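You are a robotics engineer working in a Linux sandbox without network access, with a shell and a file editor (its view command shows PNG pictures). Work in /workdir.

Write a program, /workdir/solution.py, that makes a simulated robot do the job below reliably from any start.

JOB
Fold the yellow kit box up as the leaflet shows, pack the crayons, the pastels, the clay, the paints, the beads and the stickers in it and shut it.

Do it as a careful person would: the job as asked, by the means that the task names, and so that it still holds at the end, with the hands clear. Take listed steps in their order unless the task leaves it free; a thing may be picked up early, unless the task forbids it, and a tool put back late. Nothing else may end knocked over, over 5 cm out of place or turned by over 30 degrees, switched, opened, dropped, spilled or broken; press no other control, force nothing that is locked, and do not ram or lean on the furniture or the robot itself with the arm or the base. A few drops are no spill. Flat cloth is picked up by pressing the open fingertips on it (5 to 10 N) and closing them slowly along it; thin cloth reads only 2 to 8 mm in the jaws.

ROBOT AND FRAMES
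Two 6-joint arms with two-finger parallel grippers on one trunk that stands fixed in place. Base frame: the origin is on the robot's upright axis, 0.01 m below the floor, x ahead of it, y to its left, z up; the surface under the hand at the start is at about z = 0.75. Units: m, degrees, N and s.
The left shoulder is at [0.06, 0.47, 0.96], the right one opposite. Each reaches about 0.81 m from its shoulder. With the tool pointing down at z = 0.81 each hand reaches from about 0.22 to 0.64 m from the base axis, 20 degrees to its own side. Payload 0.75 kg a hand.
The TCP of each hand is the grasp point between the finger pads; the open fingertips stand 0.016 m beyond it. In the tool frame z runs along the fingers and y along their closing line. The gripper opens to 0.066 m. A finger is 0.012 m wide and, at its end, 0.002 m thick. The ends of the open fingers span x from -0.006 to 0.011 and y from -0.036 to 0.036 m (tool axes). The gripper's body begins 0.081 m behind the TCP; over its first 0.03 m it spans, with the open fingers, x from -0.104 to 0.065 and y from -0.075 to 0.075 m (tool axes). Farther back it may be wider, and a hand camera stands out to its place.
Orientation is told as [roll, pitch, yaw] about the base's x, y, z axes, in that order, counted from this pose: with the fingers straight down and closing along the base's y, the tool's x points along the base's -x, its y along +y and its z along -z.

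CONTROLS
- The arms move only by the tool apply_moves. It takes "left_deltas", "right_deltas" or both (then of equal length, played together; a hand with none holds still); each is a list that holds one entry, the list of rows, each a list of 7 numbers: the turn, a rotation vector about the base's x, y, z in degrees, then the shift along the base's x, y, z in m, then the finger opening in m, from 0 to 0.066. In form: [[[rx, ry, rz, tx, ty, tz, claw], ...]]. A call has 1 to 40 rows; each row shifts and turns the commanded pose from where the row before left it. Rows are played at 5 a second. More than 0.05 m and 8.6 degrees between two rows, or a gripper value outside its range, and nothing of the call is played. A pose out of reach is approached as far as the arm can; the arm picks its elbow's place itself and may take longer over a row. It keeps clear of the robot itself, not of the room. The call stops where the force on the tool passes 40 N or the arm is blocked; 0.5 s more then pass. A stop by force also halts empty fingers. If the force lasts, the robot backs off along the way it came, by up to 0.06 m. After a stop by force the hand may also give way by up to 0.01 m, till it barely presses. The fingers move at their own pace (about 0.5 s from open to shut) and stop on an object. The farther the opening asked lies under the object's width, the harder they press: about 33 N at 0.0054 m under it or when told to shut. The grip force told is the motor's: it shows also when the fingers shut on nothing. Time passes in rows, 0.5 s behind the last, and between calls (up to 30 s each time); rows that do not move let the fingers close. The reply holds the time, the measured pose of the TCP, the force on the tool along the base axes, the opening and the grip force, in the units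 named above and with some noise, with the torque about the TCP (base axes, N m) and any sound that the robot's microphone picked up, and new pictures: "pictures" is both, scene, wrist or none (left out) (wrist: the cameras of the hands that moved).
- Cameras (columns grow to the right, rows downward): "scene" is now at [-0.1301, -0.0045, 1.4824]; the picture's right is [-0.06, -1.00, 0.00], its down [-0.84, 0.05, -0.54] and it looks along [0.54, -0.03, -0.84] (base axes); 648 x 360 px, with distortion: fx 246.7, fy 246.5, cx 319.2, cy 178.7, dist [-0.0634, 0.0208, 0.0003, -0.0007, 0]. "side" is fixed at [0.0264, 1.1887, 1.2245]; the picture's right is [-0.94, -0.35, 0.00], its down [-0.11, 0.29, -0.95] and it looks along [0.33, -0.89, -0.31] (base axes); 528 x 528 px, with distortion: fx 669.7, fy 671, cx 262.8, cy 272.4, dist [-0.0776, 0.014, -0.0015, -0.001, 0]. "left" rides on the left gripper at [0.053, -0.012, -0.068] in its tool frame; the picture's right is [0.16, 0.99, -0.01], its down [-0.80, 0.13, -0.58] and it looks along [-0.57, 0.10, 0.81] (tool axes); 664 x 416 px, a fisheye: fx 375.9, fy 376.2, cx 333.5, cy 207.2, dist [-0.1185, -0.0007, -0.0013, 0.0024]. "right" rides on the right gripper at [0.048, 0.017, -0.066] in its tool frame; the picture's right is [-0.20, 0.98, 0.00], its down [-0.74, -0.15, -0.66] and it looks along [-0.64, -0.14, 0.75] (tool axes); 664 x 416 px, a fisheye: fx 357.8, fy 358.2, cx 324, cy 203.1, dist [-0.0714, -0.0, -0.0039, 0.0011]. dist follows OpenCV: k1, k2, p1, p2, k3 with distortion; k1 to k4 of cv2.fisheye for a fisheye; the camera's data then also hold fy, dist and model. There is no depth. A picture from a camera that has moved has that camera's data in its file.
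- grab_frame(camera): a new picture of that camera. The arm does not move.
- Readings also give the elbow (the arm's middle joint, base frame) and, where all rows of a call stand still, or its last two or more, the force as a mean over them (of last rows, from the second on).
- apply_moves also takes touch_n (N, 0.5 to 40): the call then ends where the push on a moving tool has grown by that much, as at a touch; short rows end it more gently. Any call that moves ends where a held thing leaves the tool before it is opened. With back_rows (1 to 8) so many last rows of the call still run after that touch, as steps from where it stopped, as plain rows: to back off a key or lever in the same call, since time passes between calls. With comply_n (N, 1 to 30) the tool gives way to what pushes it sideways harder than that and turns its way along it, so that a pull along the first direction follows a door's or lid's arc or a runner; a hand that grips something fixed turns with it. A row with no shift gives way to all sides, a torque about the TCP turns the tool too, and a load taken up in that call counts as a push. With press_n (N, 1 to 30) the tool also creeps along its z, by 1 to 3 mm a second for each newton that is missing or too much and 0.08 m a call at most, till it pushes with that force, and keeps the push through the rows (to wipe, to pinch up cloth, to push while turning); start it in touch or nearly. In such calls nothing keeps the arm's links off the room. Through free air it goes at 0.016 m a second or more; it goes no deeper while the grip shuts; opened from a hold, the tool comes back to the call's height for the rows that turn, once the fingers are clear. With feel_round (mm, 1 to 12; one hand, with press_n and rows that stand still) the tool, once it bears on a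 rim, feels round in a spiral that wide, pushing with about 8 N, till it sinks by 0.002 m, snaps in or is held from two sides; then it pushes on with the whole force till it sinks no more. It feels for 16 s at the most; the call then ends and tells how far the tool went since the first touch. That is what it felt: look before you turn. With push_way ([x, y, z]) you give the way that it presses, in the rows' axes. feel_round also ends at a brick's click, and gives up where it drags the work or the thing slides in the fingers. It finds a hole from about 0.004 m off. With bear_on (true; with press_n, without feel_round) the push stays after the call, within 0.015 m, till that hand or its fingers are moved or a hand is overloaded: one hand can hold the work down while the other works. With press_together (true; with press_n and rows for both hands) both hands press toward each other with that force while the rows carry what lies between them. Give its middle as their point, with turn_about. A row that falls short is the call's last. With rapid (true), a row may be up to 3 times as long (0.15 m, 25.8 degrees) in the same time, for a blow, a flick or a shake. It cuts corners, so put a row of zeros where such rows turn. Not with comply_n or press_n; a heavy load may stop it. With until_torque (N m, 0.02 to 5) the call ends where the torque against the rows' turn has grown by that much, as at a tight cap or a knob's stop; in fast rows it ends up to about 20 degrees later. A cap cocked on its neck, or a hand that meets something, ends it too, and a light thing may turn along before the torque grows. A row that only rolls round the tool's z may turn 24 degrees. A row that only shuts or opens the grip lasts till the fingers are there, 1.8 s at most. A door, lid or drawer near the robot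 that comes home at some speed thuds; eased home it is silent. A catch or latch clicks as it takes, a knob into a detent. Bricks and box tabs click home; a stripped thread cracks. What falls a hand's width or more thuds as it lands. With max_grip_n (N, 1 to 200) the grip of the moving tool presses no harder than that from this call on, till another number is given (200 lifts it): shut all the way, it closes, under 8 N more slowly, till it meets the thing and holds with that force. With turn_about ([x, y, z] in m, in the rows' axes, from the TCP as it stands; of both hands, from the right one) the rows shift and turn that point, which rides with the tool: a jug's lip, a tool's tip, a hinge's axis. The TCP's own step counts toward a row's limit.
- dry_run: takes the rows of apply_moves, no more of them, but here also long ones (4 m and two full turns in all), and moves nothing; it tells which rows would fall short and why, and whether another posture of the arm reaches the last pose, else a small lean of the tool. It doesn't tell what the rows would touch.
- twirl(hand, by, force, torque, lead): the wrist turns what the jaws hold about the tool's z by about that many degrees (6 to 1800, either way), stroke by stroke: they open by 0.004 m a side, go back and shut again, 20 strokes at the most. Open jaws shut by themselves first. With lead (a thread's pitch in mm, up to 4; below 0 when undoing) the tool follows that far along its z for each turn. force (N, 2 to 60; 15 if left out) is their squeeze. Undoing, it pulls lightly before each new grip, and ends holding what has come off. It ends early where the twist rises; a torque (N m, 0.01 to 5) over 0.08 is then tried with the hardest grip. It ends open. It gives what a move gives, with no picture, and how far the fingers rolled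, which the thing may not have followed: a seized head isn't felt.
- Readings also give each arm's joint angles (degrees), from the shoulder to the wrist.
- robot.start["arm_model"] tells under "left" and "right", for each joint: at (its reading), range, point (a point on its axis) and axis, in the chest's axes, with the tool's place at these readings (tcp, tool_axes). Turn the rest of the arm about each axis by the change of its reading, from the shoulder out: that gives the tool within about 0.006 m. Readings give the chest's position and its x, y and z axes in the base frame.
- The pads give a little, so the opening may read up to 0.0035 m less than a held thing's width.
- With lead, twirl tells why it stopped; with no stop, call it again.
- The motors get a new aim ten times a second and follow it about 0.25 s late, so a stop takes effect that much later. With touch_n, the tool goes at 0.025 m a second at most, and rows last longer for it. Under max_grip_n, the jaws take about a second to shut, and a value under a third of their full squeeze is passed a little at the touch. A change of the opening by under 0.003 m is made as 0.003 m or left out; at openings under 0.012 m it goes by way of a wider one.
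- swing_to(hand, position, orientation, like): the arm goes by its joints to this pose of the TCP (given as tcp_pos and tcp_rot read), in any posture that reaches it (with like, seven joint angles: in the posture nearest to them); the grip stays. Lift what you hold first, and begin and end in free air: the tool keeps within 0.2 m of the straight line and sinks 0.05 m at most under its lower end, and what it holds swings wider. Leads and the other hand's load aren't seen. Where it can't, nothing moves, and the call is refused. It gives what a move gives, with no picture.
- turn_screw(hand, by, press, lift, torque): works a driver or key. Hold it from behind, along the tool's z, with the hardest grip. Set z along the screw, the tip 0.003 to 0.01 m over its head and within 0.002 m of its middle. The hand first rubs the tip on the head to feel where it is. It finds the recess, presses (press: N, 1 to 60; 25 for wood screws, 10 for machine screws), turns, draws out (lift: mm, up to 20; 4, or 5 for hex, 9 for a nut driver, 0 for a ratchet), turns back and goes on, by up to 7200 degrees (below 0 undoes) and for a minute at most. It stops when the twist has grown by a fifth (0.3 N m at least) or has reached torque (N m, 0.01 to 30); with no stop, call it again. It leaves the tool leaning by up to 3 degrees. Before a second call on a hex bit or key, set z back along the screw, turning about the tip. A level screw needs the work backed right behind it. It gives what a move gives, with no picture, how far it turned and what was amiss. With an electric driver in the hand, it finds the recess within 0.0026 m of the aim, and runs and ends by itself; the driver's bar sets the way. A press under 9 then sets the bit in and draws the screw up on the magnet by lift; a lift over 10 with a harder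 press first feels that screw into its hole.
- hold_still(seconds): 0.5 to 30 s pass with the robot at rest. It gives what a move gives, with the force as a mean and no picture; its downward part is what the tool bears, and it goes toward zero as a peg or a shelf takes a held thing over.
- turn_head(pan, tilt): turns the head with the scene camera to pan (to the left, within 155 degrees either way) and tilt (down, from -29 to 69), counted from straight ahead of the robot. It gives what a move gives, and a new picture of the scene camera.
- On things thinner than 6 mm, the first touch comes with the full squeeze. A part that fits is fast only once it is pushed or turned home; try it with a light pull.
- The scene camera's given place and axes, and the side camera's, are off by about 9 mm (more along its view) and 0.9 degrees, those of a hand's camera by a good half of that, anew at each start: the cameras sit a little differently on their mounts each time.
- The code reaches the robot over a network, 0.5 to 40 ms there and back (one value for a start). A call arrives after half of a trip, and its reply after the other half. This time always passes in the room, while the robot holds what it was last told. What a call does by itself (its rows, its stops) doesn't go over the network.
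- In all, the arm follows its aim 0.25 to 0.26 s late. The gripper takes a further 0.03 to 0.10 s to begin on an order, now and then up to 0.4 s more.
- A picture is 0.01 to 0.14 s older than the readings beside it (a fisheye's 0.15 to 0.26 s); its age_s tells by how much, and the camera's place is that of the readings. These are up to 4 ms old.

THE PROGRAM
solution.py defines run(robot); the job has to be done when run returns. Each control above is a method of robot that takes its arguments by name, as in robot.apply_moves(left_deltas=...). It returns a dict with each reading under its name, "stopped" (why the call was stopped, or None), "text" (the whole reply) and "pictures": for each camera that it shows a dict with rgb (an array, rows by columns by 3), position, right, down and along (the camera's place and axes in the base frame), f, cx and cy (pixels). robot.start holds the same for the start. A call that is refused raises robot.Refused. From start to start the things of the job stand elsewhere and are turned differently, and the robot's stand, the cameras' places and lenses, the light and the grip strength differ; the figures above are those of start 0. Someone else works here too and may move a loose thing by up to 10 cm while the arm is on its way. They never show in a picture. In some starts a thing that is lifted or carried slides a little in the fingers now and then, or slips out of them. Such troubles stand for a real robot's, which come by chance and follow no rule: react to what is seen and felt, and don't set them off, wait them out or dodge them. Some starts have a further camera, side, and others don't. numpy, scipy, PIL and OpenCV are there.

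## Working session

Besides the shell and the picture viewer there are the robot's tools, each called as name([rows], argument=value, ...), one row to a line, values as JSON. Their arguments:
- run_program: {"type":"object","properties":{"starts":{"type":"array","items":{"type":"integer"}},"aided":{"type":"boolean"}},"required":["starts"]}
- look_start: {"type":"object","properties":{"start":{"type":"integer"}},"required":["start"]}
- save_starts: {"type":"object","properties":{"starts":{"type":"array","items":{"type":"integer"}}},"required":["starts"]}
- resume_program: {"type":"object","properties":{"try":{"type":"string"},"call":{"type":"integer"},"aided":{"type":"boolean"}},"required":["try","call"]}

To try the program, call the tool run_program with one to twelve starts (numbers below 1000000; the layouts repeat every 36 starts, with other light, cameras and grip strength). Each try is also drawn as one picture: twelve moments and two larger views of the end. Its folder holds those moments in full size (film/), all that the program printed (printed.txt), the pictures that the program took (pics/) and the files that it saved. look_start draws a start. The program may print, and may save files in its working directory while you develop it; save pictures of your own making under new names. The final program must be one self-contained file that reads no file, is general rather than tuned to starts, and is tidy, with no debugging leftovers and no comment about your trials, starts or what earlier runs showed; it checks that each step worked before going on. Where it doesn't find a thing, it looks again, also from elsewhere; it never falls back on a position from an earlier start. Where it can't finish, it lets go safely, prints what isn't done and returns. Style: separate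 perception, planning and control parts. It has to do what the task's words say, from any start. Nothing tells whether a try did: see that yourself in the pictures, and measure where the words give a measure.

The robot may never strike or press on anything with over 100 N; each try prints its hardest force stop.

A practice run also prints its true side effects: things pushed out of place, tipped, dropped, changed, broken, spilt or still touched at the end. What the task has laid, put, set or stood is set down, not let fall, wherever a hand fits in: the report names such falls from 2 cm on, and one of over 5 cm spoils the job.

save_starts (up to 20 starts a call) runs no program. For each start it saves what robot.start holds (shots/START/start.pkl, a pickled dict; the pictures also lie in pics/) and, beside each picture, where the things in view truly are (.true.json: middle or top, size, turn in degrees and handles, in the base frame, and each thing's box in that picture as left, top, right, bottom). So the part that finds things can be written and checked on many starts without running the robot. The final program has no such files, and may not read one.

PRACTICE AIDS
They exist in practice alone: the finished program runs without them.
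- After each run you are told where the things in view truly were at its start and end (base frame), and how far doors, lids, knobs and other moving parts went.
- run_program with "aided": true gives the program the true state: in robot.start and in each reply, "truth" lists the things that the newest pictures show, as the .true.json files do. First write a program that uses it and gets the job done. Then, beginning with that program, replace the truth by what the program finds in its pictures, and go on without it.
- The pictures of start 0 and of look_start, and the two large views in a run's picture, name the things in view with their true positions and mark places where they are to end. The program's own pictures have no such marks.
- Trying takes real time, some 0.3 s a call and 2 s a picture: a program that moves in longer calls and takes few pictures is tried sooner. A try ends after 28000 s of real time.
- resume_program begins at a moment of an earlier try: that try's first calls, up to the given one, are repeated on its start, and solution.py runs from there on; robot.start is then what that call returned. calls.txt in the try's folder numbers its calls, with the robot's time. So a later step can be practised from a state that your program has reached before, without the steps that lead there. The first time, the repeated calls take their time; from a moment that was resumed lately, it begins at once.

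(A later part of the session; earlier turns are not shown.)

```bash
cd /workdir && cat src/47_things.py src/30_box.py src/devwrap.py src/e7.py
```

```text
# ======================================================================================
# Perception: the packs and the leaflet
# ======================================================================================
LOOKALIKES = {"paints": ["card"], "crayons": ["paints"], "beads": ["crayons"]}
ABOVE_PACKS = 0.025
LEAFLET_SIZE, LEAFLET_LEAN = np.array([0.004, 0.42, 0.3]), 30 * DEG


def rectangle(length, width, yaw):
    """A turned rectangle as a mask of plan cells."""
    x, y, _ = np.moveaxis(CELL * np.mgrid[-20:21, -20:21, :1].transpose(1, 2, 3, 0)[:, :, 0] @ rotation(Z * yaw), -1, 0)
    return ((np.abs(x) < length / 2) & (np.abs(y) < width / 2)).astype(np.float32)


def average(plan, mask):
    return cv2.filter2D(plan, -1, mask / mask.sum(), borderType=cv2.BORDER_CONSTANT)


def find_pack(view, eye, name, ground, allowed, on_card=False):
    """A pack that lies at the height `ground` within the allowed pixels, as a solid, or None."""
    size = PACKS[name].size
    pixels = plan_pixels(view, eye, ground + size[2] / 2)
    lookalikes = [colour for colour in LOOKALIKES.get(name, ()) if colour != "card" or not on_card]
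    own = sample((view.mask(name) + 0.7 * view.mask(*lookalikes)) * allowed, pixels)
    bare = sample(view.mask("table"), pixels) + on_card
    best = (-np.inf,)
    for yaw in np.arange(0, 180, 15) * DEG:
        ring = rectangle(*size[:2] + 0.04, yaw) - rectangle(*size[:2] + 0.016, yaw)
        scores = (average(own, rectangle(*size[:2], yaw)) - average(own, ring)) * np.minimum(average(bare, ring) / 0.55, 1)
        best = max(best, (scores.max(), *PLAN[np.unravel_index(np.argmax(scores), scores.shape)], yaw))
    if best[0] < 0.4:
        return None
    return fit_pack(view, eye, name, ground, allowed, *best[1:])


def fit_pack(view, eye, name, ground, allowed, x, y, yaw):
    """Fits a pack's place and size to how far its patch of colour reaches in each direction."""
    def solid(values):
        size = PACKS[name].size * values[3]
        return Solid(level_pose(*values[:2], ground + size[2] / 2, values[2]), size)

    start = np.array([x, y, yaw, 1])
    core = view.silhouette(eye, corners(solid([x, y, yaw, 0.8])))
    colour = view.chroma[core]
    rivals = np.min([np.abs(view.chroma - view.tints[other]) for other in ("table", "card", "grey")], 0)
    patch = np.abs(view.chroma - np.median(colour.real) - 1j * np.median(colour.imag)) < np.minimum(rivals, 0.35)
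    patch &= allowed & view.silhouette(eye, corners(solid(start)._replace(size=PACKS[name].size + (0.03, 0.03, 0))))
    patch &= view.brightness > 0.2 * np.median(view.brightness[core])
    _, parts = cv2.connectedComponents(cv2.morphologyEx(patch.astype(np.uint8), cv2.MORPH_OPEN, np.ones((3, 3))))
    patch = np.isin(parts, parts[core & (parts > 0)])
    if not patch.any():
        return None
    directions = polar(np.arange(0, 360, 5) * DEG)
    reach = (np.argwhere(patch)[:, ::-1] @ directions).max(0) + 0.5

    def misfit(values):
        return np.r_[(view.project(eye, corners(solid(values))) @ directions).max(0) - reach, 45 * (values[3] - 1)]

    fits = [least_squares(misfit, start + (0, 0, turn, 0), loss="soft_l1", x_scale=(MM, MM, DEG, 0.02))
            for turn in (0, np.pi / 2)]
    best = min(fits, key=lambda fit: fit.cost).x
    return solid(best) if 0.75 < best[3] < 1.18 else None


def box_silhouette(view, world):
    return box_mask(view, world.eye(view), world.edge_points()) > 0


def find_packs(view, world, names):
    """Those of the named packs that the picture shows on the table."""
    eye, found = world.eye(view), {}
    allowed = open_table(view, eye, world, 1, ABOVE_PACKS) & ~box_silhouette(view, world)
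    for name in names:
        pack = find_pack(view, eye, name, world.table, allowed)
        if pack:
            found[name] = pack
            allowed &= ~view.silhouette(eye, corners(pack))
    return found


def find_pack_near(view, world, name, near=None):
    """A pack in a close picture, on the box or on the table, and if given not far from where it was."""
    eye, box, value = world.eye(view), box_silhouette(view, world), view.rgb.max(2)
    allowed = open_table(view, eye, world, 1, ABOVE_PACKS) | box
    if near:
        allowed &= view.silhouette(eye, corners(near._replace(size=near.size + (0.24, 0.24, 0))))
    shaded_card = box.any() and (view.mask("paints") > 0) & (value < 0.7 * np.median(value[box]))
    return (find_pack(view, eye, name, world.table, allowed & ~box)
            or find_pack(view, eye, name, world.table + CARD, allowed & box & ~shaded_card, on_card=True))


def plainness(view, world, name, pack):
    """The share of a pack that shows in its colour; glare or a poor fit lessens it."""
    return view.mask(name)[view.silhouette(world.eye(view), corners(pack))].mean() if pack else 0


def find_table(view, eye, table):
    """The outline of as much of the table's top as the picture shows."""
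    plan = sample(view.mask("table"), plan_pixels(view, eye, table)) > 0.5
    _, parts, stats, _ = cv2.connectedComponentsWithStats(cv2.morphologyEx(plan.astype(np.uint8), cv2.MORPH_OPEN, np.ones((7, 7))))
    large = (parts > 0) & (stats[parts, cv2.CC_STAT_AREA] > 0.25 * stats[1:, cv2.CC_STAT_AREA].max())
    hull = cv2.convexHull(PLAN[large].astype(np.float32))[:, 0]
    return np.c_[hull, np.full(len(hull), table)]


def find_leaflet(view, eye, table):
    """The leaflet as a leaning slab, from where its white lower edge stands on the table, or None."""
    pixels = plan_pixels(view, eye, table)
    lit = np.median(view.brightness[view.mask("table") > 0])
    plan = sample(view.mask("grey") * (view.brightness > 0.8 * lit) - view.mask("table"), pixels)
    half = LEAFLET_SIZE[1] / 2
    along = np.linspace(0.01 - half, half - 0.01, 40)
    white = [(x, y, 0) for x in (0.005, 0.012) for y in along]
    bare = [(-x, y, 0) for x, y, _ in white] + [(x, side * (half + y), 0) for x in (0.005, 0.012)
                                                 for side in (1, -1) for y in np.arange(0.01, 0.07, 0.01)]
    score, x, y, yaw = search_plan(plan, np.array(white + bare), np.repeat([1, -1], [len(white), len(bare)]), range(-60, 61))
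    if score < 0.5:
        return None
    return Solid(level_pose(x, y, table, yaw) @ pose(axes=rotation(Y * LEAFLET_LEAN)) @ pose(LEAFLET_SIZE * Z / 2), LEAFLET_SIZE)


# ======================================================================================
# Model of the box: origin under the middle of its floor, x to its right side, y to its back
# ======================================================================================
CARD = 0.003
HALF_WIDTH, HALF_DEPTH, WALL, LID = 0.0965, 0.0915, 0.05, 0.1746
EAR_CREASE = 0.0883
Panel = namedtuple("Panel", "parent pivot axis outline creases")


def make_panels():
    """The blank's panels as they lie flat. `creases` numbers the outline's edges that are not cut."""
    def symmetric(half):
        return half + [(-x, y) for x, y in half[::-1]]

    panels = {
        "floor": Panel(None, (0, 0), X, symmetric([(0.0965, -0.0915), (0.0965, 0.0915)]), (0, 1, 2, 3)),
        "front wall": Panel("floor", (0, -0.0915), -X, symmetric([(0.097, -0.1415), (0.097, -0.0915)]), (1, 3)),
        "wall top": Panel("front wall", (0, -0.1415), -X, symmetric([(0.094, -0.1485), (0.094, -0.1415)]), (1, 3)),
        "inner wall": Panel("wall top", (0, -0.1485), -X, symmetric(
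            [(0.036, -0.195), (0.038, -0.1975), (0.068, -0.1975), (0.07, -0.195), (0.0905, -0.195),
             (0.0935, -0.1485)]), (5,)),
        "back wall": Panel("floor", (0, 0.0915), X, symmetric([(0.097, 0.0915), (0.097, 0.1417)]), (1, 3)),
        "lid": Panel("back wall", (0, 0.1417), X, symmetric([(0.094, 0.1417), (0.094, 0.3148)]), (0, 1, 2, 3)),
        "lid flap": Panel("lid", (0, 0.3148), X, symmetric([(0.09, 0.3148), (0.0785, 0.357)]), (3,)),
    }
    sided = {
        "side": Panel("floor", (0.0965, 0), -Y, [(0.0965, -0.0883), (0.1465, -0.0883), (0.1465, 0.0883),
                                                 (0.0965, 0.0883)], (0, 2, 3)),
        "front ear": Panel("side", (0.122, -0.0883), -X, [(0.1, -0.0883), (0.1, -0.1465), (0.135, -0.1465),
                                                          (0.1447, -0.127), (0.1447, -0.0883)], (4,)),
        "back ear": Panel("side", (0.122, 0.0883), X, [(0.145, 0.0883), (0.145, 0.125), (0.135, 0.1445),
                                                       (0.1, 0.1445), (0.1, 0.0883)], (4,)),
        "lid wing": Panel("lid", (0.092, 0.228), -Y, [(0.094, 0.147), (0.108, 0.153), (0.122, 0.168),
                                                      (0.1365, 0.193), (0.1367, 0.291), (0.094, 0.3088)], (5,)),
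    }
    for side, sign in (("right", 1), ("left", -1)):
        for name, panel in sided.items():
            panels[f"{side} {name}"] = Panel(
                f"{side} side" if panel.parent == "side" else panel.parent, (sign * panel.pivot[0], panel.pivot[1]),
                panel.axis * [1, sign, 1], [(sign * x, y) for x, y in panel.outline], panel.creases)
    return {name: panel._replace(pivot=np.array([*panel.pivot, CARD / 2]),
                                 outline=np.array([[x, y, CARD / 2] for x, y in panel.outline]))
            for name, panel in panels.items()}


PANELS = make_panels()
NAMES = list(PANELS)
HINGES = NAMES[1:]
FLAT_SOLIDS = {name: Solid(pose((panel.outline.min(0) + panel.outline.max(0)) / 2), np.ptp(panel.outline, axis=0) + CARD * Z)
               for name, panel in PANELS.items()}


def panel_frames(angles):
    """For each panel, the pose that carries it from the flat blank to its folded place."""
    frames = {"floor": np.eye(4)}
    for name in HINGES:
        panel = PANELS[name]
        frames[name] = frames[panel.parent] @ turn_about(panel.pivot, panel.axis, angles.get(name, 0.0))
    return frames


def sample_edges(step=0.004):
    """Points along the panels' edges: place, outward direction, the panel's number and whether the edge is cut."""
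    samples = []
    for number, panel in enumerate(PANELS.values()):
        for edge, (start, end) in enumerate(zip(panel.outline, np.roll(panel.outline, -1, 0))):
            length = np.linalg.norm(end - start)
            outward = cross(unit(end - start), Z)
            outward *= np.sign(outward @ (start - panel.outline.mean(0)))
            if length >= 0.008:
                samples += [(start + unit(end - start) * along, outward, number, edge not in panel.creases)
                            for along in np.linspace(0.003, length - 0.003, max(1, int(length / step)))]
    return [np.array(column) for column in zip(*samples)]


EDGE_POINTS, EDGE_OUTWARDS, EDGE_OWNERS, EDGE_CUT = sample_edges()
SLIT = (np.abs(np.abs(EDGE_POINTS[:, 0]) - 0.0985) < 0.002) & (np.abs(EDGE_POINTS[:, 1]) < 0.146)
BLANK_RIM = EDGE_CUT & ~SLIT


import pickle, time, base64, traceback
np.set_printoptions(precision=1, suppress=True, linewidth=200)
class Recorder:
    """dev only: logs every call and checkpoints"""
    def __init__(s, robot, n0=0):
        s.r = robot; s.start = robot.start; s.Refused = robot.Refused; s.n = n0; s.log = []; s.marks = {}; s.ctx = None; s.truth = robot.start.get('truth'); s.lines = []
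        s.rec('start', {}, robot.start)
    def rec(s, name, kw, res):
        e = {k: v for k, v in res.items() if k not in ('pictures', 'text')}
        e['pictures'] = {c: {k: v for k, v in p.items() if k != 'rgb'} for c, p in res.get('pictures', {}).items()}
        e['extra'] = [l for l in res['text'].split('\n') if not l.startswith(('left', 'right', 'chest', 'head', 'time', 'taken', 'stops so far'))]
        e.update(n=s.n, call=name, kw=kw)
        if e['extra']: s.say('!', ' '.join(e['extra']).replace('the force on the tool passed its limit', 'FORCE').split('the hardest at')[-1][:70])
        if s.ctx:
            a = s.ctx; e['state'] = a.world.state.copy(); e['mounts'] = dict(a.world.mounts); e['things'] = {k: tuple(v) for k, v in a.world.things.items()}
            e['servo'] = {h: dict(q=v.q, w=v.width, target=tuple(v.target), lean=v.lean.copy(), bias=v.bias.copy(), command=v.command) for h, v in a.servos.items()}
        if res.get('truth'): s.truth = res['truth']
        if 'time_s' in res: s.last = res
        s.log.append(e)
    def say(s, *a): s.lines.append(f'[{s.n}] ' + ' '.join(map(str, a)))
    def __getattr__(s, name):
        def f(**kw):
            res = getattr(s.r, name)(**kw); s.n += 1; s.rec(name, kw, res); return res
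        return f
    def mark(s, name, extra=None):
        a = s.ctx
        s.marks[name] = pickle.loads(pickle.dumps(dict(n=s.n, extra=extra, world=(a.world.state, a.world.covariance, a.world.mounts), things={k: tuple(v) for k, v in a.world.things.items()}, offset=s.__dict__.get('offset'), outline=a.world.table_outline, casts=a.world.casts,
            servo={h: dict(q=v.q, width=v.width, target=tuple(v.target), lean=v.lean, bias=v.bias, command=v.command) for h, v in a.servos.items()})))
        s.say('== mark', name, 't', s.last['time_s'] if 'last' in s.__dict__ else '')
    def save(s):
        pickle.dump(dict(log=s.log, marks=s.marks), open('log.pkl', 'wb')); open('say.txt', 'w').write('\n'.join(s.lines) + '\n')
def restore(robot, M):
    rec = Recorder(robot, M.get('n', 0)); w = World({h: Kinematics(h) for h in HANDS})
    if 'world' in M: w.state, w.covariance, w.mounts = M['world']
    w.things = {k: Solid(*v) for k, v in M.get('things', {}).items()}; rec.offset = M.get('offset'); w.table_outline = M.get('outline', w.table_outline); w.casts = M.get('casts', {})
    if 'servo' in M:
        a = Arms.__new__(Arms); a.robot, a.world, a.servos, a.offsets, a.clicks = rec, w, {}, dict.fromkeys(HANDS, 0 * Z), 0
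        for h, d in M['servo'].items():
            v = Servo.__new__(Servo); v.__dict__.update(d, kinematics=w.kinematics[h], target=Row(*d['target'])); a.servos[h] = v
    else: a = Arms(rec, w)
    rec.ctx = a
    global R; R = rec
    return a
def tell(tag, *hands):
    a = R.ctx; B = inverse(a.world.box)
    for h in hands:
        R.say(tag, h[0], 'at', transform(B, a.tip(h)[:3, 3]) / MM, 'miss', B[:3, :3] @ a.miss(h) / MM, 'push', B[:3, :3] @ a.servos[h].push(), 'F', np.round(B[:3, :3] @ R.last[h + '_wrist_force']).astype(int), 'w %.0f' % (a.servos[h].width / MM))
def short(n): return ''.join(x[0] for x in n.replace('yellow kit box ', '').split())
def snap(tag, *cams):
    for c in cams: R.grab_frame(camera=c)
    if R.truth:
        b = [t for t in R.truth if t['name'] == 'yellow kit box']
        R.say(tag, 'TRUE', *['tilt %s' % t['tilt'] for t in b if t['tilt']], ' '.join(sorted('%s=%.1f' % (short(t['name']), t['now']) for t in R.truth if abs(t.get('now', 0)) > .5 and not (short(t['name']) in ('fw', 'iw', 'wt', 'lfe', 'rfe', 'ls', 'rs') and R.ctx.world.angles['lid flap'] > 1))))
def run(robot):
    global SAVED
    if robot.start.get('time_s', 1) == 0 and 'MOCK' not in globals(): SAVED = base64.b64encode(pickle.dumps({}))
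    a = restore(robot, pickle.loads(base64.b64decode(SAVED)))
    try: experiment(a, a.world)
    except Exception as e: R.say('Traceback', *['%s:%d' % (f.name, f.lineno) for f in traceback.extract_tb(e.__traceback__)[-6:]], repr(e)[:150])
    finally: R.save()
def tool(w, p, pointing, closing, off=0):
    z = unit(pointing); y = unit(np.array(closing) - z * (z @ closing))
    return w.box @ pose(np.array(p) * MM - y * off, np.stack([np.cross(y, z), y, z], 1))
def lean(d, a): return -Z * np.cos(a * DEG) - unit(d) * np.sin(a * DEG)
def now(n): return ([x['now'] for x in R.truth if x['name'].endswith(n)] + [np.nan])[0]
def spy(job, pics=()):
    play, begin = job.play, job.begin
    def wrapped(phase, W=None, *more, **kw):
        if not W: return
        r = play(phase, W, *more, **kw)
        if phase in pics and phase in W.stroke: tell(phase, W.hand); snap(phase, W.hand)
        return r
    def begun(*plans):
        R.say('plan', plans[0].make.func.__name__[:9], *['%s %.2f %s' % (p.hand[0], p.cost, [v for k, v in p.make.keywords.items() if k not in ('motion', 'bend', 'press', 'pack')]) for p in plans]); return begin(*plans)
    def surveyed(expected=None, before=None, busy=None, survey=job.watcher.survey):
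        n = len(R.log); s0 = job.world.state.copy(); views = survey(expected, before, busy); R.log[-1]['survey'] = (s0, expected, before, busy, list(job.world.locked)); check(n, expected); return views
    def inspected(name, near, inspect=job.watcher.inspect):
        p = inspect(name, near); T = [t for t in R.truth or () if t['name'] == name]; w = R.ctx.world
        R.log[-1]['inspect'] = (name, tuple(near), p and tuple(p))
        if p and T and 'MOCK' not in globals():
            c = transform(R.offset, T[0]['centre'])
            R.say('pack', name, 'err', (p.pose[:3, 3] - c) / MM, 'turn %.0f' % ((np.arctan2(p.pose[1, 0], p.pose[0, 0]) / DEG - T[0].get('turn', T[0].get('yaw', 0)) + 45) % 90 - 45), 'w %.0f' % (p.size[1] / MM), 'in box', transform(inverse(w.box), c) / MM)
        else: R.say('pack', name, bool(p), bool(T))
        return p
    job.play, job.begin, job.watcher.survey, job.watcher.inspect = wrapped, begun, surveyed, inspected
    return job
SYNC = False
def check(n, expected):
    w = R.ctx.world; T = list({t['name']: t for e in R.log[n:] if e['pictures'] for t in e.get('truth', ())}.values())
    if 'MOCK' in globals() or not T: return R.say('seen', *['%s=%.0f' % (short(k), w.angles[k] / DEG) for k in expected or ()])
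    A = {t['name'][15:]: t['now'] * DEG for t in T if 'now' in t}
    B = R.offset @ true_pose(T, {**w.angles, **A}); D = inverse(B) @ w.box
    R.say('seen err %.1f %.1f %.1f' % (D[0, 3] / MM, D[1, 3] / MM, D[1, 0] / DEG), *['%s=%.0f/%.0f' % (short(k), w.angles[k] / DEG, A.get(k, np.nan) / DEG) for k in HINGES if k in (expected or ()) or abs(A.get(k, w.angles[k]) - w.angles[k]) > 6 * DEG])
    R.log[-1]['true'] = (B, A, expected)
    if SYNC: w.expect(A); w.state[w.slots['box'][2:5]] = np.arctan2(B[1, 0], B[0, 0]), B[0, 3], B[1, 3]
def true_pose(T, angles):
    F = panel_frames(angles); A = []; B = []
    for t in T:
        n = t['name'].replace('yellow kit box ', '')
        if n == 'yellow kit box': A.append((0, 0)); B.append(t['centre'][:2])
        if n in HINGES: A.append(transform(F[n], PANELS[n].pivot)[:2]); B.append(t['pivot'][:2])
    A = np.array(A); B = np.array(B); a = A - A.mean(0); b = B - B.mean(0)
    M = pose(axes=rotation(Z * np.arctan2((a[:, 0] * b[:, 1] - a[:, 1] * b[:, 0]).sum(), (a * b).sum()))); M[:2, 3] = B.mean(0) - M[:2, :2] @ A.mean(0)
    return M
def calibrated(a):
    Watcher(a).calibrate(); w = a.world; R.offset = w.box @ inverse(pose(w.table * Z) @ true_pose(R.start['truth'], {})); R.mark('cal')
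    T = {t['name']: t for t in R.start['truth']}
    R.say('table %.4f' % w.table, 'leaflet' in w.things, *[(transform(inverse(R.offset), w.things[n].pose[:3, 3]) - T[n]['centre'])[:2] / MM if n in w.things and n in T else n for n in PACKS])
def experiment(a, w):
    j = spy(Job(a), SPY)
    parts = dict(cal=lambda: calibrated(a), **{t: partial(j.fold_box, [g]) for t, g in zip(['s', 'e', 'f1', 'f2', 'b', 'w'], FOLDING)}, p=j.pack_box, l=j.shut_box)
    done = pickle.loads(base64.b64decode(SAVED)).get('name')
    if done in ('f2', 'b', 'w', 'p'): w.locked = list(LOCK_FRONT.outcome); w.expect({k: v * DEG for k, v in LOCK_FRONT.outcome.items()})
    if done == 'p': j.watcher.packed = set(PACKS); j.watcher.survey()
    for tag in list(parts)[list(parts).index(done) + 1 if done else 0:]:
        parts[tag]()
        if tag != 'cal': R.mark(tag)
        if tag == UNTIL: break
SPY = ('nip', 'hold')
UNTIL = ''
```

```bash
cd /workdir && cat src/50_plan.py src/40_vision.py
```

```text
# ======================================================================================
# Planning: reach and clearance
#
# A stroke is a dict of phases, each a list of waypoints. It begins and ends in free air.
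# ======================================================================================
FAST, MEDIUM, SLOW = 0.035, 0.012, 0.005  # metres a row
Waypoint = namedtuple("Waypoint", "tip width pace load angles heading", defaults=(MEDIUM, NO_LOAD, None, None))
Plan = namedtuple("Plan", "cost hand stroke spheres make")
PARKED = {"left": DEG * np.array([-15, 5, 80, 0, 85, 0]), "right": DEG * np.array([15, 5, 80, 0, 85, 0])}
PARKING = {hand: (q, OPEN) for hand, q in PARKED.items()}
LEAST_CLEARANCE, GOOD_CLEARANCE = 1 * MM, 18 * MM
UNMOVED = np.eye(4)


def shortfall(value, good, worst):
    """0 where a value is good, rising to 1 where it is at its worst."""
    return np.maximum((good - value) / (good - worst), 0) ** 2


def cheapest(plans):
    return min(plans, key=lambda plan: plan.cost, default=None)


def posture_cost(q):
    margins = np.minimum(q - JOINT_RANGE[0], JOINT_RANGE[1] - q) / DEG
    elbow, wrist = q[..., 2] / DEG, q[..., 4] / DEG
    cost = shortfall(margins, 25, 4).sum(-1) + 2 * shortfall(elbow, 60, 24) + shortfall(elbow, 112, 140) + shortfall(wrist, 25, 5)
    return np.where((margins.min(-1) < 4) | (elbow < 24) | (wrist < 5), np.inf, cost)


def sphere_gap(first, second):
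    return np.min(cdist(first[:, :3], second[:, :3]) - first[:, 3:] - second[:, 3])


def solid_gaps(spheres, frames, halves):
    """Gaps [moment, solid, sphere]; the solids are given by their inverse poses and half sizes."""
    local = spheres[:, None, :, :3] @ frames[..., :3, :3].swapaxes(-1, -2) + frames[..., None, :3, 3]
    return np.linalg.norm(np.maximum(np.abs(local) - halves[:, None], 0), axis=-1) - spheres[:, None, :, 3]


class Room:
    """Tells how far the arms are from everything else."""

    def __init__(self, world):
        self.world, self.known_frames = world, {}
        solids = world.solids({})
        self.names, self.halves = list(solids), np.array([solid.size / 2 for solid in solids.values()])

    def frames(self, angles):
        key = tuple((name, round(angle, 2)) for name, angle in angles.items())
        if key not in self.known_frames:
            self.known_frames[key] = np.linalg.inv([solid.pose for solid in self.world.solids(angles).values()])
        return self.known_frames[key]

    def spheres(self, hand, tips, joints, widths):
        """For each moment, spheres around the fingers, the hand and the forearm: x, y, z, radius."""
        tcps, spheres = tips @ inverse(TIP), hand_spheres(widths, self.world.mounts[hand])
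        spheres[..., :3] = spheres[..., :3] @ tcps[:, :3, :3].swapaxes(1, 2) + tcps[:, None, :3, 3]
        forearm = np.full((len(tips), 6, 4), 0.038)
        forearm[..., :3] = np.linspace(tcps[:, :3, 3] - WRIST_TO_TCP * tcps[:, :3, 2],
                                       self.world.kinematics[hand].elbows(joints), 7, axis=1)[:, 1:]
        return np.concatenate([spheres, forearm], 1)

    def clearances(self, spheres, touched=(), angles=({},), motion=UNMOVED):
        """For each moment, the least distance to the table and the things on it; the fingers may touch those named."""
        frames = np.array([self.frames(each or {}) for each in angles])
        frames[:, :len(PANELS)] = frames[:, :len(PANELS)] @ inverse(motion)
        gaps = solid_gaps(spheres, frames, self.halves)
        gaps[:, [name in touched for name in self.names], :FINGER_SPHERES] = np.inf
        heights = spheres[..., 2] - spheres[..., 3] - self.world.table
        return np.minimum(gaps.min((1, 2)), heights[:, FINGER_SPHERES if touched else 0:].min(1))

    def lifted(self, hand, q, height, slant=0.3):
        """Joints at which the hand has risen and drawn back a little toward its shoulder."""
        tip = self.world.tip(hand, q)
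        back = unit((self.world.kinematics[hand].shoulder - tip[:3, 3]) * [1, 1, 0])
        higher = self.world.joints_for(hand, pose(height * (Z + slant * back)) @ tip, q)
        return q if posture_cost(higher) == np.inf else higher

    def route(self, starts, goals):
        """Stations (joints and opening for both hands) of a clear way through free air."""
        ways = {}
        for hand in HANDS:
            (first, opening), (last, width) = starts[hand], goals.get(hand, starts[hand])
            ways[hand] = [[first, first, last, last], [first, last, last, last], [first, first, first, last]]
            for height in (0.04, 0.1):
                up, over = self.lifted(hand, first, height), self.lifted(hand, last, height)
                ways[hand] += [[first, up, over, last]]
            ways[hand] += [[first, up, PARKED[hand], last], [first, PARKED[hand], over, last]]
            ways[hand] = [self.trace(hand, list(zip(way, (opening, opening, width, width))))
                          for way in ways[hand][:None if hand in goals else 1]]
        options = []
        for left, right in itertools.product(*ways.values()):
            gaps = np.array([sphere_gap(a, b) for a, b in zip(left.spheres, right.spheres)])
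            options.append((left.cost + right.cost + 30 * max(min(gaps[0], gaps[-1], 0.03) - gaps.min(), 0), left, right))
        _, left, right = min(options, key=lambda option: option[0])
        return [dict(zip(HANDS, stations)) for stations in zip(left.stroke[1:], right.stroke[1:])]

    def trace(self, hand, stations):
        states = np.array([np.r_[q, width] for q, width in stations])
        length = np.abs(np.diff(states, axis=0)).max(1).sum()
        states = np.concatenate(np.linspace(states[:-1], states[1:], 12, axis=1))
        spheres = self.spheres(hand, np.array([self.world.tip(hand, q) for q in states[:, :6]]), states[:, :6], states[:, 6])
        gaps = self.clearances(spheres)
        return Plan(0.05 * length + 50 * max(min(gaps[0], gaps[-1], 0.025) - gaps.min(), 0), hand, stations, spheres, None)


def key_waypoints(stroke):
    """The waypoints of a stroke without those that hardly differ from the one before."""
    kept = []
    for phase in stroke.values():
        for point in phase:
            least = 0.004 if point is phase[-1] else 0.02
            if not kept or np.linalg.norm((point.tip - kept[-1].tip) * [0.06, 0.06, 0.06, 1]) > least:
                kept.append(point)
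    return kept


class Options:
    """The ways in which one hand might do a stroke: one for each combination of the choices."""

    def __init__(self, world, hand, make, choices, touched=(), margin=0.0):
        self.world, self.hand, self.touched, self.margin, self.room = world, hand, touched, margin, Room(world)
        makers = [partial(make, world, hand, **dict(zip(choices, values))) for values in itertools.product(*choices.values())]
        drafts = [Plan((maker.keywords.get("lean", 0) / 55) ** 2, hand, maker(), None, maker) for maker in makers]
        self.drafts = [draft for draft in drafts if draft.stroke]
        self.waypoints = [key_waypoints(draft.stroke) for draft in self.drafts]
        self.tips = np.array([point.tip for points in self.waypoints for point in points]).reshape(-1, 4, 4)
        self.firsts = np.cumsum([0] + [len(points) for points in self.waypoints])[:-1]

    def reach(self, motion):
        """The joints at all waypoints and the cost of each way's postures, were the box moved by `motion`."""
        joints = self.world.joints_for(self.hand, motion @ self.tips)
        jumps = np.abs(joints - np.roll(joints, 1, 0)).max(1) > 100 * DEG
        jumps[self.firsts] = False
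        costs = np.maximum.reduceat(np.where(jumps, np.inf, posture_cost(joints)), self.firsts)
        return joints, costs + [draft.cost for draft in self.drafts]

    def plans(self, motion=UNMOVED):
        """The ways that are within reach and clear of everything else, the best first."""
        joints, costs = self.reach(motion)
        found = []
        for draft, points, first, cost in zip(self.drafts, self.waypoints, self.firsts, costs):
            if cost == np.inf or not all(within(self.world.table_outline, (motion @ point.tip)[:3, 3], 0.045)
                                         for point in draft.stroke.get("land", ())):
                continue
            part = slice(first, first + len(points))
            spheres = self.room.spheres(self.hand, motion @ self.tips[part], joints[part], [point.width for point in points])
            clearance = self.room.clearances(spheres, self.touched, [point.angles for point in points], motion).min() - self.margin
            if clearance > LEAST_CLEARANCE:
                cost += 3 * shortfall(clearance, GOOD_CLEARANCE, 0) + 0.02 * np.abs(joints[first] - PARKED[self.hand]).sum()
                found.append(draft._replace(cost=cost, spheres=spheres.reshape(-1, 4)))
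        return sorted(found, key=lambda plan: plan.cost)


def strain(world, worker, holder):
    """How nearly the working hand turns or tips the box under the holding one."""
    hold = holder.stroke.get("hold", holder.stroke["approach"])[0]
    if not hold.load[2] < -1:
        return 0
    levers, forces = np.array([(point.tip[:3, 3] - hold.tip[:3, 3], point.load[:3]) for phase in worker.stroke.values()
                               for point in phase]).transpose(1, 0, 2)
    forces[:, 2] = np.maximum(forces[:, 2], 0)
    torques = cross(levers, forces)
    bearing = transform(inverse(world.box), hold.tip[:3, 3] + cross(Z, torques) / (forces[:, 2:] + hold.load[2]))
    return (np.abs(torques[:, 2]).max() / 0.8) ** 2 + shortfall(np.abs(bearing[:, 0]).max(), 0.05, 0.11)


Team = namedtuple("Team", "cost step worker holder")
NO_TEAM = Team(np.inf, None, None, None)


def best_team(world, pairings, motion=UNMOVED):
    """The best plans for a working and a holding hand that keep clear of each other.

    Each pairing is a step with the Options of both hands.
    """
    best = NO_TEAM
    for step, working, holding in pairings:
        workers = working.plans(motion)
        holders = holding.plans(motion) if workers else []
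        for worker in workers:
            for holder in holders:
                if worker.cost + holder.cost >= best.cost - 0.3:
                    break
                if sphere_gap(worker.spheres[::7], holder.spheres) > 8 * MM:
                    gap = sphere_gap(worker.spheres, holder.spheres)
                    cost = worker.cost + holder.cost + 3 * shortfall(gap, 35 * MM, 8 * MM)
                    if gap > 8 * MM and cost < best.cost:
                        best = cheapest([best, Team(cost + strain(world, worker, holder), step, worker, holder)])
    return best


# ======================================================================================
# Perception: pictures
# ======================================================================================
Pack = namedtuple("Pack", "size hue saturation")
PACKS = {"crayons": Pack(MM * np.array([87, 51.5, 18]), 5, 0.68), "pastels": Pack(MM * np.array([75, 43, 19]), 214, 0.62),
         "clay": Pack(MM * np.array([70, 36, 21]), 128, 0.56), "paints": Pack(MM * np.array([62, 32, 18]), 27, 0.7),
         "beads": Pack(MM * np.array([48, 36, 21]), 333, 0.42), "stickers": Pack(MM * np.array([52, 40, 16]), 272, 0.42)}
COLOURS = [*PACKS, "table", "card", "grey", "dark"]


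def tint(hue, saturation):
    return saturation * np.exp(1j * DEG * hue)


def muted(chroma):
    """Strong colours differ by their hue alone; their saturation changes with the gloss."""
    return chroma / np.maximum(np.abs(chroma) / 0.62, 1)


class View:
    """One picture with its lens and the state of the arms when it was taken; `cast` is the camera's colour cast."""

    def __init__(self, camera, picture, joints, widths, cast=1):
        self.camera, self.lens, self.joints, self.widths = camera, picture, joints, widths
        self.rgb = cv2.GaussianBlur(np.float32(np.divide(picture["rgb"], cast)), (0, 0), 0.8)
        self.brightness = self.rgb.mean(2)
        self.warmth = self.rgb[..., 0] - self.rgb[..., 2]
        self.yellowness = self.warmth / (3 * self.brightness + 30)
        left, _, right = np.linalg.svd(np.stack([picture[axis] for axis in ("right", "down", "along")], 1))
        self.given_pose = pose(picture["position"], left @ right)

    def balanced(self, cast):
        return View(self.camera, self.lens, self.joints, self.widths, cast)

    @cached_property
    def chroma(self):
        """Each pixel's saturation and hue as one complex number."""
        hue, saturation, _ = cv2.split(cv2.cvtColor(self.rgb / 255, cv2.COLOR_RGB2HSV))
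        return tint(hue, saturation)

    @cached_property
    def tints(self):
        """The chroma of each of COLOURS in this picture's light."""
        hue, saturation = np.angle(self.chroma, deg=True) % 360, np.abs(self.chroma)

        def typical(first, last, least, default):
            chosen = (hue > first) & (hue < last) & (saturation > least) & (self.brightness > 55)
            return (np.median(hue[chosen]), np.median(saturation[chosen])) if chosen.mean() > 0.01 else default

        table, card = typical(140, 245, 0.13, (200, 0.3)), typical(34, 65, 0.45, (44, 0.68))
        tints = {name: tint(pack.hue, pack.saturation) for name, pack in PACKS.items()}
        tints.update(table=tint(table[0], min(table[1], 0.48)), card=tint(*card), grey=0)
        tints.update(pastels=tint(214, max(0.58, abs(tints["table"]) + 0.26)), paints=tint(card[0] - 15, card[1]))
        return tints

    @cached_property
    def labels(self):
        """For each pixel, the number of the nearest of COLOURS."""
        nearest = np.argmin([np.abs(muted(self.chroma) - muted(each)) for each in self.tints.values()], 0)
        return np.where(self.rgb.max(2) > 33, nearest, COLOURS.index("dark"))

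    def mask(self, *colours):
        return np.isin(self.labels, [COLOURS.index(colour) for colour in colours]).astype(np.float32)

    @cached_property
    def backdrop(self):
        """+1 where the picture shows card, -1 where it shows the table."""
        return (self.yellowness > 0.12) - self.mask("table")

    def pixels(self, local):
        """Where points given in the camera's frame show in the picture."""
        k = self.lens["dist"]
        if self.lens["model"] == "fisheye":
            radius = np.hypot(local[..., 0], local[..., 1]) + 1e-12
            angle = np.minimum(np.arctan2(radius, local[..., 2]), 1.5)
            square = angle ** 2
            scale = angle * (1 + square * (k[0] + square * (k[1] + square * (k[2] + square * k[3])))) / radius
            x, y = local[..., 0] * scale, local[..., 1] * scale
        else:
            depth = np.maximum(local[..., 2], 1e-3)
            a, b = local[..., 0] / depth, local[..., 1] / depth
            square = np.minimum(a * a + b * b, 4)
            scale = 1 + square * (k[0] + square * (k[1] + square * k[4]))
            x = a * scale + 2 * k[2] * a * b + k[3] * (square + 2 * a * a)
            y = b * scale + k[2] * (square + 2 * b * b) + 2 * k[3] * a * b
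        return np.stack([self.lens["f"] * x + self.lens["cx"], self.lens["fy"] * y + self.lens["cy"]], -1)

    def project(self, eye, points):
        return self.pixels((points - eye[:3, 3]) @ eye[:3, :3])

    def silhouette(self, eye, *bodies):
        """Mask of what convex bodies, each given by its corners, cover in the picture."""
        mask = np.zeros(self.brightness.shape, np.uint8)
        for body in bodies:
            cv2.fillConvexPoly(mask, cv2.convexHull(np.round(self.project(eye, body)).astype(np.int32)), 1)
        return mask > 0

    def hidden(self, mount):
        """Mask of the fingers in the picture of their own camera."""
        width = self.widths[self.camera]
        blade = np.concatenate([finger_section(height, width) for height in np.arange(0, 0.061, 0.01)])
        root = np.array(list(itertools.product((-0.02, 0.022), width / 2 + np.linspace(0, 0.034, 4), (-0.042, -0.07))))
        return self.silhouette(mount, blade, root, blade * [1, -1, 1], root * [1, -1, 1])

    def cover(self, eye, outlines, shrink=1):
        """Mask of what flat shapes, each given by closely spaced points, cover in the picture."""
        mask = np.zeros(self.brightness[::shrink, ::shrink].shape, np.uint8)
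        pixels = np.round(16 / shrink * self.project(eye, np.concatenate(outlines))).astype(np.int32)
        for outline in np.split(pixels, np.cumsum([len(outline) for outline in outlines])[:-1]):
            cv2.fillPoly(mask, [outline], 1, shift=4)
        return mask

    def edge_pixels(self, eye, points, tangents, outwards):
        """Pixels of points on an edge, and the edge's outward normals in the picture."""
        pixels = self.project(eye, points)
        along = self.project(eye, points + MM * tangents) - pixels
        normals = unit(along[..., ::-1] * [1, -1])
        facing = np.sum((self.project(eye, points + MM * outwards) - pixels) * normals, -1, keepdims=True)
        return pixels, normals * np.where(facing < 0, -1, 1)


def sample(image, pixels):
    grid = np.asarray(pixels, np.float32)
    if grid.ndim == 2:
        return sample(image, grid[:, None])[:, 0]
    if not grid.size:
        return np.zeros(grid.shape[:2] + image.shape[2:], image.dtype)
    return cv2.remap(image, grid, None, cv2.INTER_LINEAR, borderValue=0)


def typical_colour(views, points):
    """The proportions of red, green and blue that some pictures mostly show at some points."""
    colours = np.concatenate([sample(view.rgb, view.project(view.given_pose, points)) for view in views])
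    lit = np.r_[colours[colours.min(1) > 25], np.ones((1, 3))]
    return np.median(lit / lit.mean(1, keepdims=True), 0)


class Profiles:
    """Short lines across an expected edge, sampled every half pixel."""

    def __init__(self, pixels, normals, reach):
        steps = np.arange(-reach - 3, reach + 3.1, 0.5)
        self.offsets = steps[6:-6]
        self.grid = pixels[:, None] + normals[:, None] * steps[None, :, None]

    def flanks(self, image):
        values = sample(image, self.grid)
        return values[:, :-12], values[:, 12:]

    def slope(self, image):
        values = sample(image, self.grid)
        return values[:, 8:-4] - values[:, 4:-8]

    def peak(self, strength, allowed):
        """Which lines have an allowed peak, and its offset in pixels."""
        rows = np.arange(len(strength))
        best = np.clip(np.argmax(strength * allowed, 1), 1, strength.shape[1] - 2)
        before, top, after = (strength[rows, best + shift] for shift in (-1, 0, 1))
        found = allowed[rows, best] & (top >= before) & (top >= after) & (top > 0)
        return found, self.offsets[best] + 0.25 * (before - after) / np.minimum(before - 2 * top + after, -1e-6)


def finger_edges(width):
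    """The fingers' outline as the hand's own camera sees it: points, tangents, outward directions."""
    sections = np.array([finger_section(height, width) for height in np.arange(0.002, 0.04, 0.0015)])
    end = np.linspace([-0.001, width / 2, 0.016], [0.005, width / 2, 0.016], 12)
    points, tangents, outwards = [end], [np.tile(X, (12, 1))], [np.tile(Z, (12, 1))]
    for corner in (0, 2):
        points.append(sections[:, corner])
        tangents.append(unit(np.gradient(sections[:, corner], axis=0)))
        outwards.append(unit(sections[:, corner] - sections.mean(1)))
    return [np.concatenate(part + [half * [1, -1, 1] for half in part]) for part in (points, tangents, outwards)]


def fit_mount(view, mount):
    """Corrects a hand camera's pose in the tool frame by the outline of the open fingers."""
    edges = finger_edges(view.widths[view.camera])
    value = view.rgb.max(2)
    _, normals = view.edge_pixels(mount, *edges)
    shifts = MM * np.mgrid[-12:13, -12:13, -24:25:3].reshape(3, -1).T
    pixels = view.pixels(transform(inverse(mount), edges[0][::3]) - shifts[:, None])
    soft = cv2.GaussianBlur(np.log(value + 20), (0, 0), 2)
    contrast = sample(soft, pixels + 4 * normals[::3]) - sample(soft, pixels - 4 * normals[::3])
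    twist = np.r_[0, 0, 0, shifts[np.argmax(contrast.sum(1))]]
    prior = np.diag(np.repeat([0.3 * DEG, 10 * MM], 3) ** -2.0)
    for reach in (10, 6, 4, 3, 3):
        pixels, normals = view.edge_pixels(mount @ small_pose(twist), *edges)
        profiles = Profiles(pixels, normals, reach)
        inside, outside = profiles.flanks(value)
        found, offsets = profiles.peak(profiles.slope(value), (inside < 0.6 * outside) & (inside < 90))
        slopes = np.stack([np.sum((view.project(mount @ small_pose(twist + step), edges[0]) - pixels) * normals, 1)
                           for step in 1e-6 * np.eye(6)], 1) / 1e-6
        weighted = slopes.T * found / np.hypot(1, 4 * offsets / reach)
        twist += np.linalg.solve(weighted @ slopes + prior, weighted @ (offsets * found) - prior @ twist)
    return mount @ small_pose(twist)
```

```bash
cd /workdir && cat q.sh sv.py t5.py pk.py ed.py build.py; ls runs* | tail -20; df -h /workdir | tail -1
```

```text
# sh q.sh run_start [from-call [to-call]] : compact say.txt
python3 - "$@" <<'P'
import sys,glob,re
d=glob.glob(f'runs/{sys.argv[1]}')[0]; a=int(sys.argv[2]) if len(sys.argv)>2 else 0; b=int(sys.argv[3]) if len(sys.argv)>3 else 9999
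out=''
for l in open(d+'/say.txt'):
    m=re.match(r'\[(\d+)\] (.*)',l)
    if not m or not a<=int(m[1])<=b or m[2].startswith('agreeing'): continue
    t=re.sub(r' +',' ',m[2]).replace('[ ','[').replace("'",'').replace(', ',',')
    if t.startswith(('hop','wedge','rise','pressed')): out+=' |'+t.replace('wedge ','W').replace('hop ','h').replace(' z ','/').replace('rise ','R').replace(' in ','/')
    else: out+=f'\n{m[1]} '+t[:170]
print(out)
P
# survey cases from logs
from lib import *
def cases(pat):
    for d in sorted(glob.glob(f'/workdir/runs/{pat}')):
        P=pickle.load(open(d+'/log.pkl','rb')); L=P['log']
        files=[f for f in sorted(glob.glob(d+'/pics/*.png'),key=lambda f:int(os.path.basename(f).split('_')[0])) if '/000_' not in f and 'side' not in f]
        E=[e for e in L[1:] if e['pictures']]; files=files[-len(E):]
        M=next(iter(P['marks'].values()),None)
        for k,e in enumerate(E):
            if 'survey' in e and 'true' in e and M:
                j=k
                while 'scene' not in E[j]['pictures']: j-=1
                yield dict(run=os.path.basename(d),n=e['n'],E=E[j:k+1],files=files[j:k+1],outline=M['outline'],survey=e['survey'],true=e['true'],mounts=e['mounts'])
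def view_of(e,f):
    c=[c for c in e['pictures'] if c!='side'][0]; assert c in f
    return View(c,dict(e['pictures'][c],rgb=cv2.imread(f)[...,::-1]),{h:e['servo'][h]['q'] for h in HANDS},{h:e['servo'][h]['w'] for h in HANDS},casts_of(f).get(c,1))
def setup(c):
    w=World(KIN); s0,expected,before,busy,locked=c['survey']; w.state=s0.copy(); w.mounts=c['mounts']; w.table_outline=c['outline']; w.locked=locked
    return w,[view_of(e,f) for e,f in zip(c['E'],c['files'])]
def solve(c,w,V):
    _,expected,before,busy,_=c['survey']
    expected={n:a*DEG for n,a in (expected or {}).items()}; changes={n:a-before[n] for n,a in expected.items()}
    w.expect(expected); angles=w.angles; locate_box(w,changes,V[0]); w.expect(angles); return locate_box(w,changes,*V)
def overlay(w,v,points=True):
    im=np.ascontiguousarray(v.lens['rgb'][...,::-1])
    if points:
        for p in v.project(w.eye(v),w.edge_points()): cv2.circle(im,tuple(np.round(p).astype(int)),1,(0,0,255),-1)
    return cv2.copyMakeBorder(im,0,416-im.shape[0],0,664-im.shape[1],0)
def short(n): return ''.join(x[0] for x in n.split())
if __name__=='__main__':
    rows=[]
    for a in sys.argv[1:]:
        run,n=a.split(':'); c=[c for c in cases(run) if c['n']==int(n)][0]; w,V=setup(c); solve(c,w,V)
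        print(a,{short(k):(round(w.angles[k]/DEG),round(c['true'][1].get(k,np.nan)/DEG,0)) for k in c['survey'][1] or ()})
        rows.append(np.hstack([overlay(w,v) for v in (V+V)[:3]]))
    im=np.vstack(rows); cv2.imwrite('v/m.png',cv2.resize(im,None,fx=.8,fy=.8,interpolation=cv2.INTER_AREA))
from sv import *
E=[];t=time.time()
for c in cases(sys.argv[1]):
    w,V=setup(c); ag=solve(c,w,V); B,A,ex=c['true']; D=inverse(B)@w.box; e=np.array([D[0,3]/MM,D[1,3]/MM,D[1,0]/DEG]); E.append(e)
    bad={short(k):(round(w.angles[k]/DEG),round(A[k]/DEG)) for k in ex or () if k in A and abs(A[k]-w.angles[k])>8*DEG}
    if bad or np.abs(e).max()>3: print(c['run'],c['n'],e.round(1),bad,ag)
E=np.array(E); print(len(E),np.median(np.abs(E),0),(time.time()-t)/len(E))
# inspect cases: pk.py pattern  (all)  |  pk.py run:n ...
from sv import *
def inspections(pat):
    for d in sorted(glob.glob(f'/workdir/runs/{pat}')):
        P=pickle.load(open(d+'/log.pkl','rb')); L=P['log']
        files=[f for f in sorted(glob.glob(d+'/pics/*.png'),key=lambda f:int(os.path.basename(f).split('_')[0])) if '/000_' not in f and 'side' not in f]
        E=[e for e in L[1:] if e['pictures']]; M=next(iter(P['marks'].values()),None)
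        for e,f in zip(E,files[-len(E):]):
            if 'inspect' in e and M:
                w=World(KIN); w.state=e['state'].copy(); w.mounts=e['mounts']; w.table_outline=M['outline']; name,near,_=e['inspect']
                T=[t for t in e.get('truth',()) if t['name']==name]
                yield os.path.basename(d),e['n'],view_of(e,f),w,name,Solid(*near),T and M['offset'] is not None and (transform(M['offset'],T[0]['centre']),T[0]['yaw'],T[0]['size'])
if __name__=='__main__':
    ims=[]
    for a in sys.argv[1:]:
        pat,*ns=a.split(':')
        for run,n,v,w,name,near,T in inspections(pat):
            if ns and str(n) not in ns: continue
            p=find_pack_near(v,w,name,near)
            err=p and T and np.r_[(p.pose[:3,3]-T[0])[:2]/MM,(np.arctan2(p.pose[1,0],p.pose[0,0])/DEG-T[1]+45)%90-45,(p.size[1]-min(T[2][:2]))/MM]
            if not ns: print(name[:3],"%.2f"%plainness(v,w,name,p),end="; ")
            if ns or not p or (T and np.abs(err).max()>4):
                print(run,n,name,err); im=overlay(w,v,False)
                for s,c in ((near,(255,255,255)),(p,(0,255,0))):
                    if s:
                        for q in v.project(w.eye(v),corners(s)): cv2.circle(im,tuple(np.round(q).astype(int)),3,c,-1)
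                pal=np.array([(0,0,255),(255,0,0),(0,200,0),(0,120,255),(200,150,255),(160,0,120),(200,170,120),(0,220,220),(128,128,128),(0,0,0)],np.uint8)
                ims.append(np.vstack([im[:260,130:530],pal[v.labels][:260,130:530]]))
    if ims: cv2.imwrite('v/m.png',cv2.resize(np.hstack(ims[:6]),None,fx=.65,fy=.65,interpolation=cv2.INTER_AREA))
import glob
def sub(f,a,b):
    f=glob.glob(f'/workdir/src/{f}*')[0]; s=open(f).read(); assert s.count(a)>=1,(f,a); open(f,'w').write(s.replace(a,b,1))
def between(f,a,b,new):
    f=glob.glob(f'/workdir/src/{f}*')[0]; s=open(f).read(); i=s.index(a); j=s.index(b,i+1) if b else len(s); open(f,'w').write(s[:i]+new+s[j:])
import sys,glob,pickle,base64
# build.py exp.py [calN | run mark]
def mark_at(f,name):
    P=pickle.load(open(f,'rb'))
    if name in P['marks']: return dict(P['marks'][name],name=name)
    n=int(name); k,M=[(k,m) for k,m in P['marks'].items() if m['n']<=n][-1]; L={e['n']:e for e in P['log']}
    e=[L[j] for j in sorted(L) if j<=n and 'time_s' in L[j]][-1]; S=L[n]['servo'] if L[n] is not e else {h:dict(v,q=L[n+1]['servo'][h]['q'],w=L[n+1]['servo'][h]['w']) for h,v in e['servo'].items()}
    return dict(M,name=k,n=n,world=(L[n+1]['state'],*M['world'][1:]),things=L[n+1].get('things',M['things']),servo={h:dict(v,width=v['w']) for h,v in S.items()})
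src=''.join(open(f).read() for f in sorted(glob.glob('src/[0-9]*.py')))
if len(sys.argv)>1:
    M={}
    if len(sys.argv)==3: M=dict(world=pickle.load(open(sys.argv[2]+'.pkl','rb')))
    if len(sys.argv)==4:
        f=glob.glob(f'runs/{sys.argv[2]}*/log.pkl')[0]; M=mark_at(f,sys.argv[3]); print('resume',f.split('/')[1],'call',M['n'])
    i=sys.argv[2][3:] if len(sys.argv)==3 else f.split('/')[1].split('start')[1] if len(sys.argv)==4 else ''
    if M.get('offset') is None and glob.glob(f'off{i}.pkl'): M['offset']=pickle.load(open(f'off{i}.pkl','rb'))
    if len(sys.argv)==4 and not M.get('casts'): M['casts']=pickle.load(open('casts.pkl','rb')).get(int(i),{})
    src+='\n\nSAVED=%r\n'%base64.b64encode(pickle.dumps(M)).decode()+open('src/devwrap.py').read()+open('src/'+sys.argv[1]).read()
compile(src,'s','exec'); open('solution.py','w').write(src.rstrip()+'\n')
065_start2
066_start2
066_start22
066_start32
066_start41
066_start48
066_start50
066_start56
066_start66
067_start56
068_start50
068_start58
069_start11
069_start2
069_start22
069_start32
069_start41
069_start50
069_start56
069_start66
/dev/vda        252G  4.2G   78G   6% /
```

```bash
cd /workdir && cp -r src src_bak_069 && sh q.sh 069_start66 | tail -12 && cat calls.py && sh q.sh 069_start50 | grep -n -B3 -A8 "roll over"
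```

```text
199 FAILED the inner wall does not roll over
206 seen err -0.3 -19.2 0.4 fw=73/50 wt=54/64 iw=104/14 rs=86/86 rfe=87/84 ls=88/nan lfe=85/84
206 plan front_loc l 0.68 [-20,1] r 0.34 [0.0,0.06,15,25,180]
214 FAILED the inner wall does not roll over
221 seen err -1.0 -20.0 0.3 fw=82/50 wt=52/64 iw=102/16 rs=86/86 rfe=90/84 ls=89/nan lfe=89/84
221 plan front_loc l 0.69 [-20,1] r 0.35 [0.0,0.06,15,25,180]
229 FAILED the inner wall does not roll over
236 seen err -0.7 -20.9 0.2 fw=84/50 wt=73/64 iw=100/18 rs=86/86 rfe=90/84 ls=89/nan lfe=90/84
236 plan front_loc l 0.70 [-20,1] r 0.36 [0.0,0.06,15,25,180]
247 FAILED the inner wall does not roll over
254 seen err 2.1 -11.1 0.2 fw=74/50 wt=79/64 iw=100/16 rs=88/86 rfe=90/84 ls=85/nan lfe=90/84
254 Traceback run:2511 experiment:2569 fold_box:2412 work_off:2337 Failure(the front wall does not stay folded)
# calls.py run first last [hand]: tips in the box frame per call
from lib import *
np.set_printoptions(precision=1)
L=pickle.load(open(sorted(glob.glob(f'runs/{sys.argv[1]}*/log.pkl'))[0],'rb'))['log']; w=World(KIN)
for e in L:
    if int(sys.argv[2])<=e['n']<=int(sys.argv[3]) and 'time_s' in e and 'state' in e:
        w.state=e['state']; B=inverse(w.box)
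        for h in sys.argv[4:] or HANDS:
            T=B@w.tip(h,KIN[h].read_joints(e)); G=B@w.tip(h,e['servo'][h]['target'][0]); wd=e[h+'_width']
            print(e['n'],h[0],'t',e['time_s'],'f+',(T[:3,3]+T[:3,1]*wd/2)/MM,'f-',(T[:3,3]-T[:3,1]*wd/2)/MM,'miss',(T[:3,3]-G[:3,3])/MM,'w %.1f g %.0f'%(wd/MM,e[h+'_gripper_force']),*e['extra'])
21-203 seen err 1.5 0.8 -0.0 fw=32/32 wt=47/50 iw=3/1
22-203 == mark f1 t 467.9
23-203 plan front_loc l 0.10 [-10,1] r 0.34 [0.04,0.06,15,-50,180]
24:213 FAILED the inner wall does not roll over
25-220 seen err 1.8 0.9 -0.2 fw=51/51 wt=44/56 iw=17/5 rs=87/86 rfe=79/84 ls=85/nan lfe=82/84
26-220 plan front_loc l 0.10 [-10,1] r 0.37 [0.0,0.06,28,25,180]
27-232 ! stopped in row 5 (left hand): the held thing left the tool; the comman
28-235 ! heard: click,click
29-246 seen err 2.1 2.4 -0.1 fw=88/90 wt=48/80 iw=101/99 rs=90/89 rfe=89/90 ls=88/nan lfe=90/90
30-246 == mark f2 t 571.0
31-246 plan ear_foldi r 0.96 [left back ear,30,40,-1] l 1.36 [0.04,-0.01,15,50,180]
32-264 seen err 0.8 -0.5 -0.3 lbe=91/86
```

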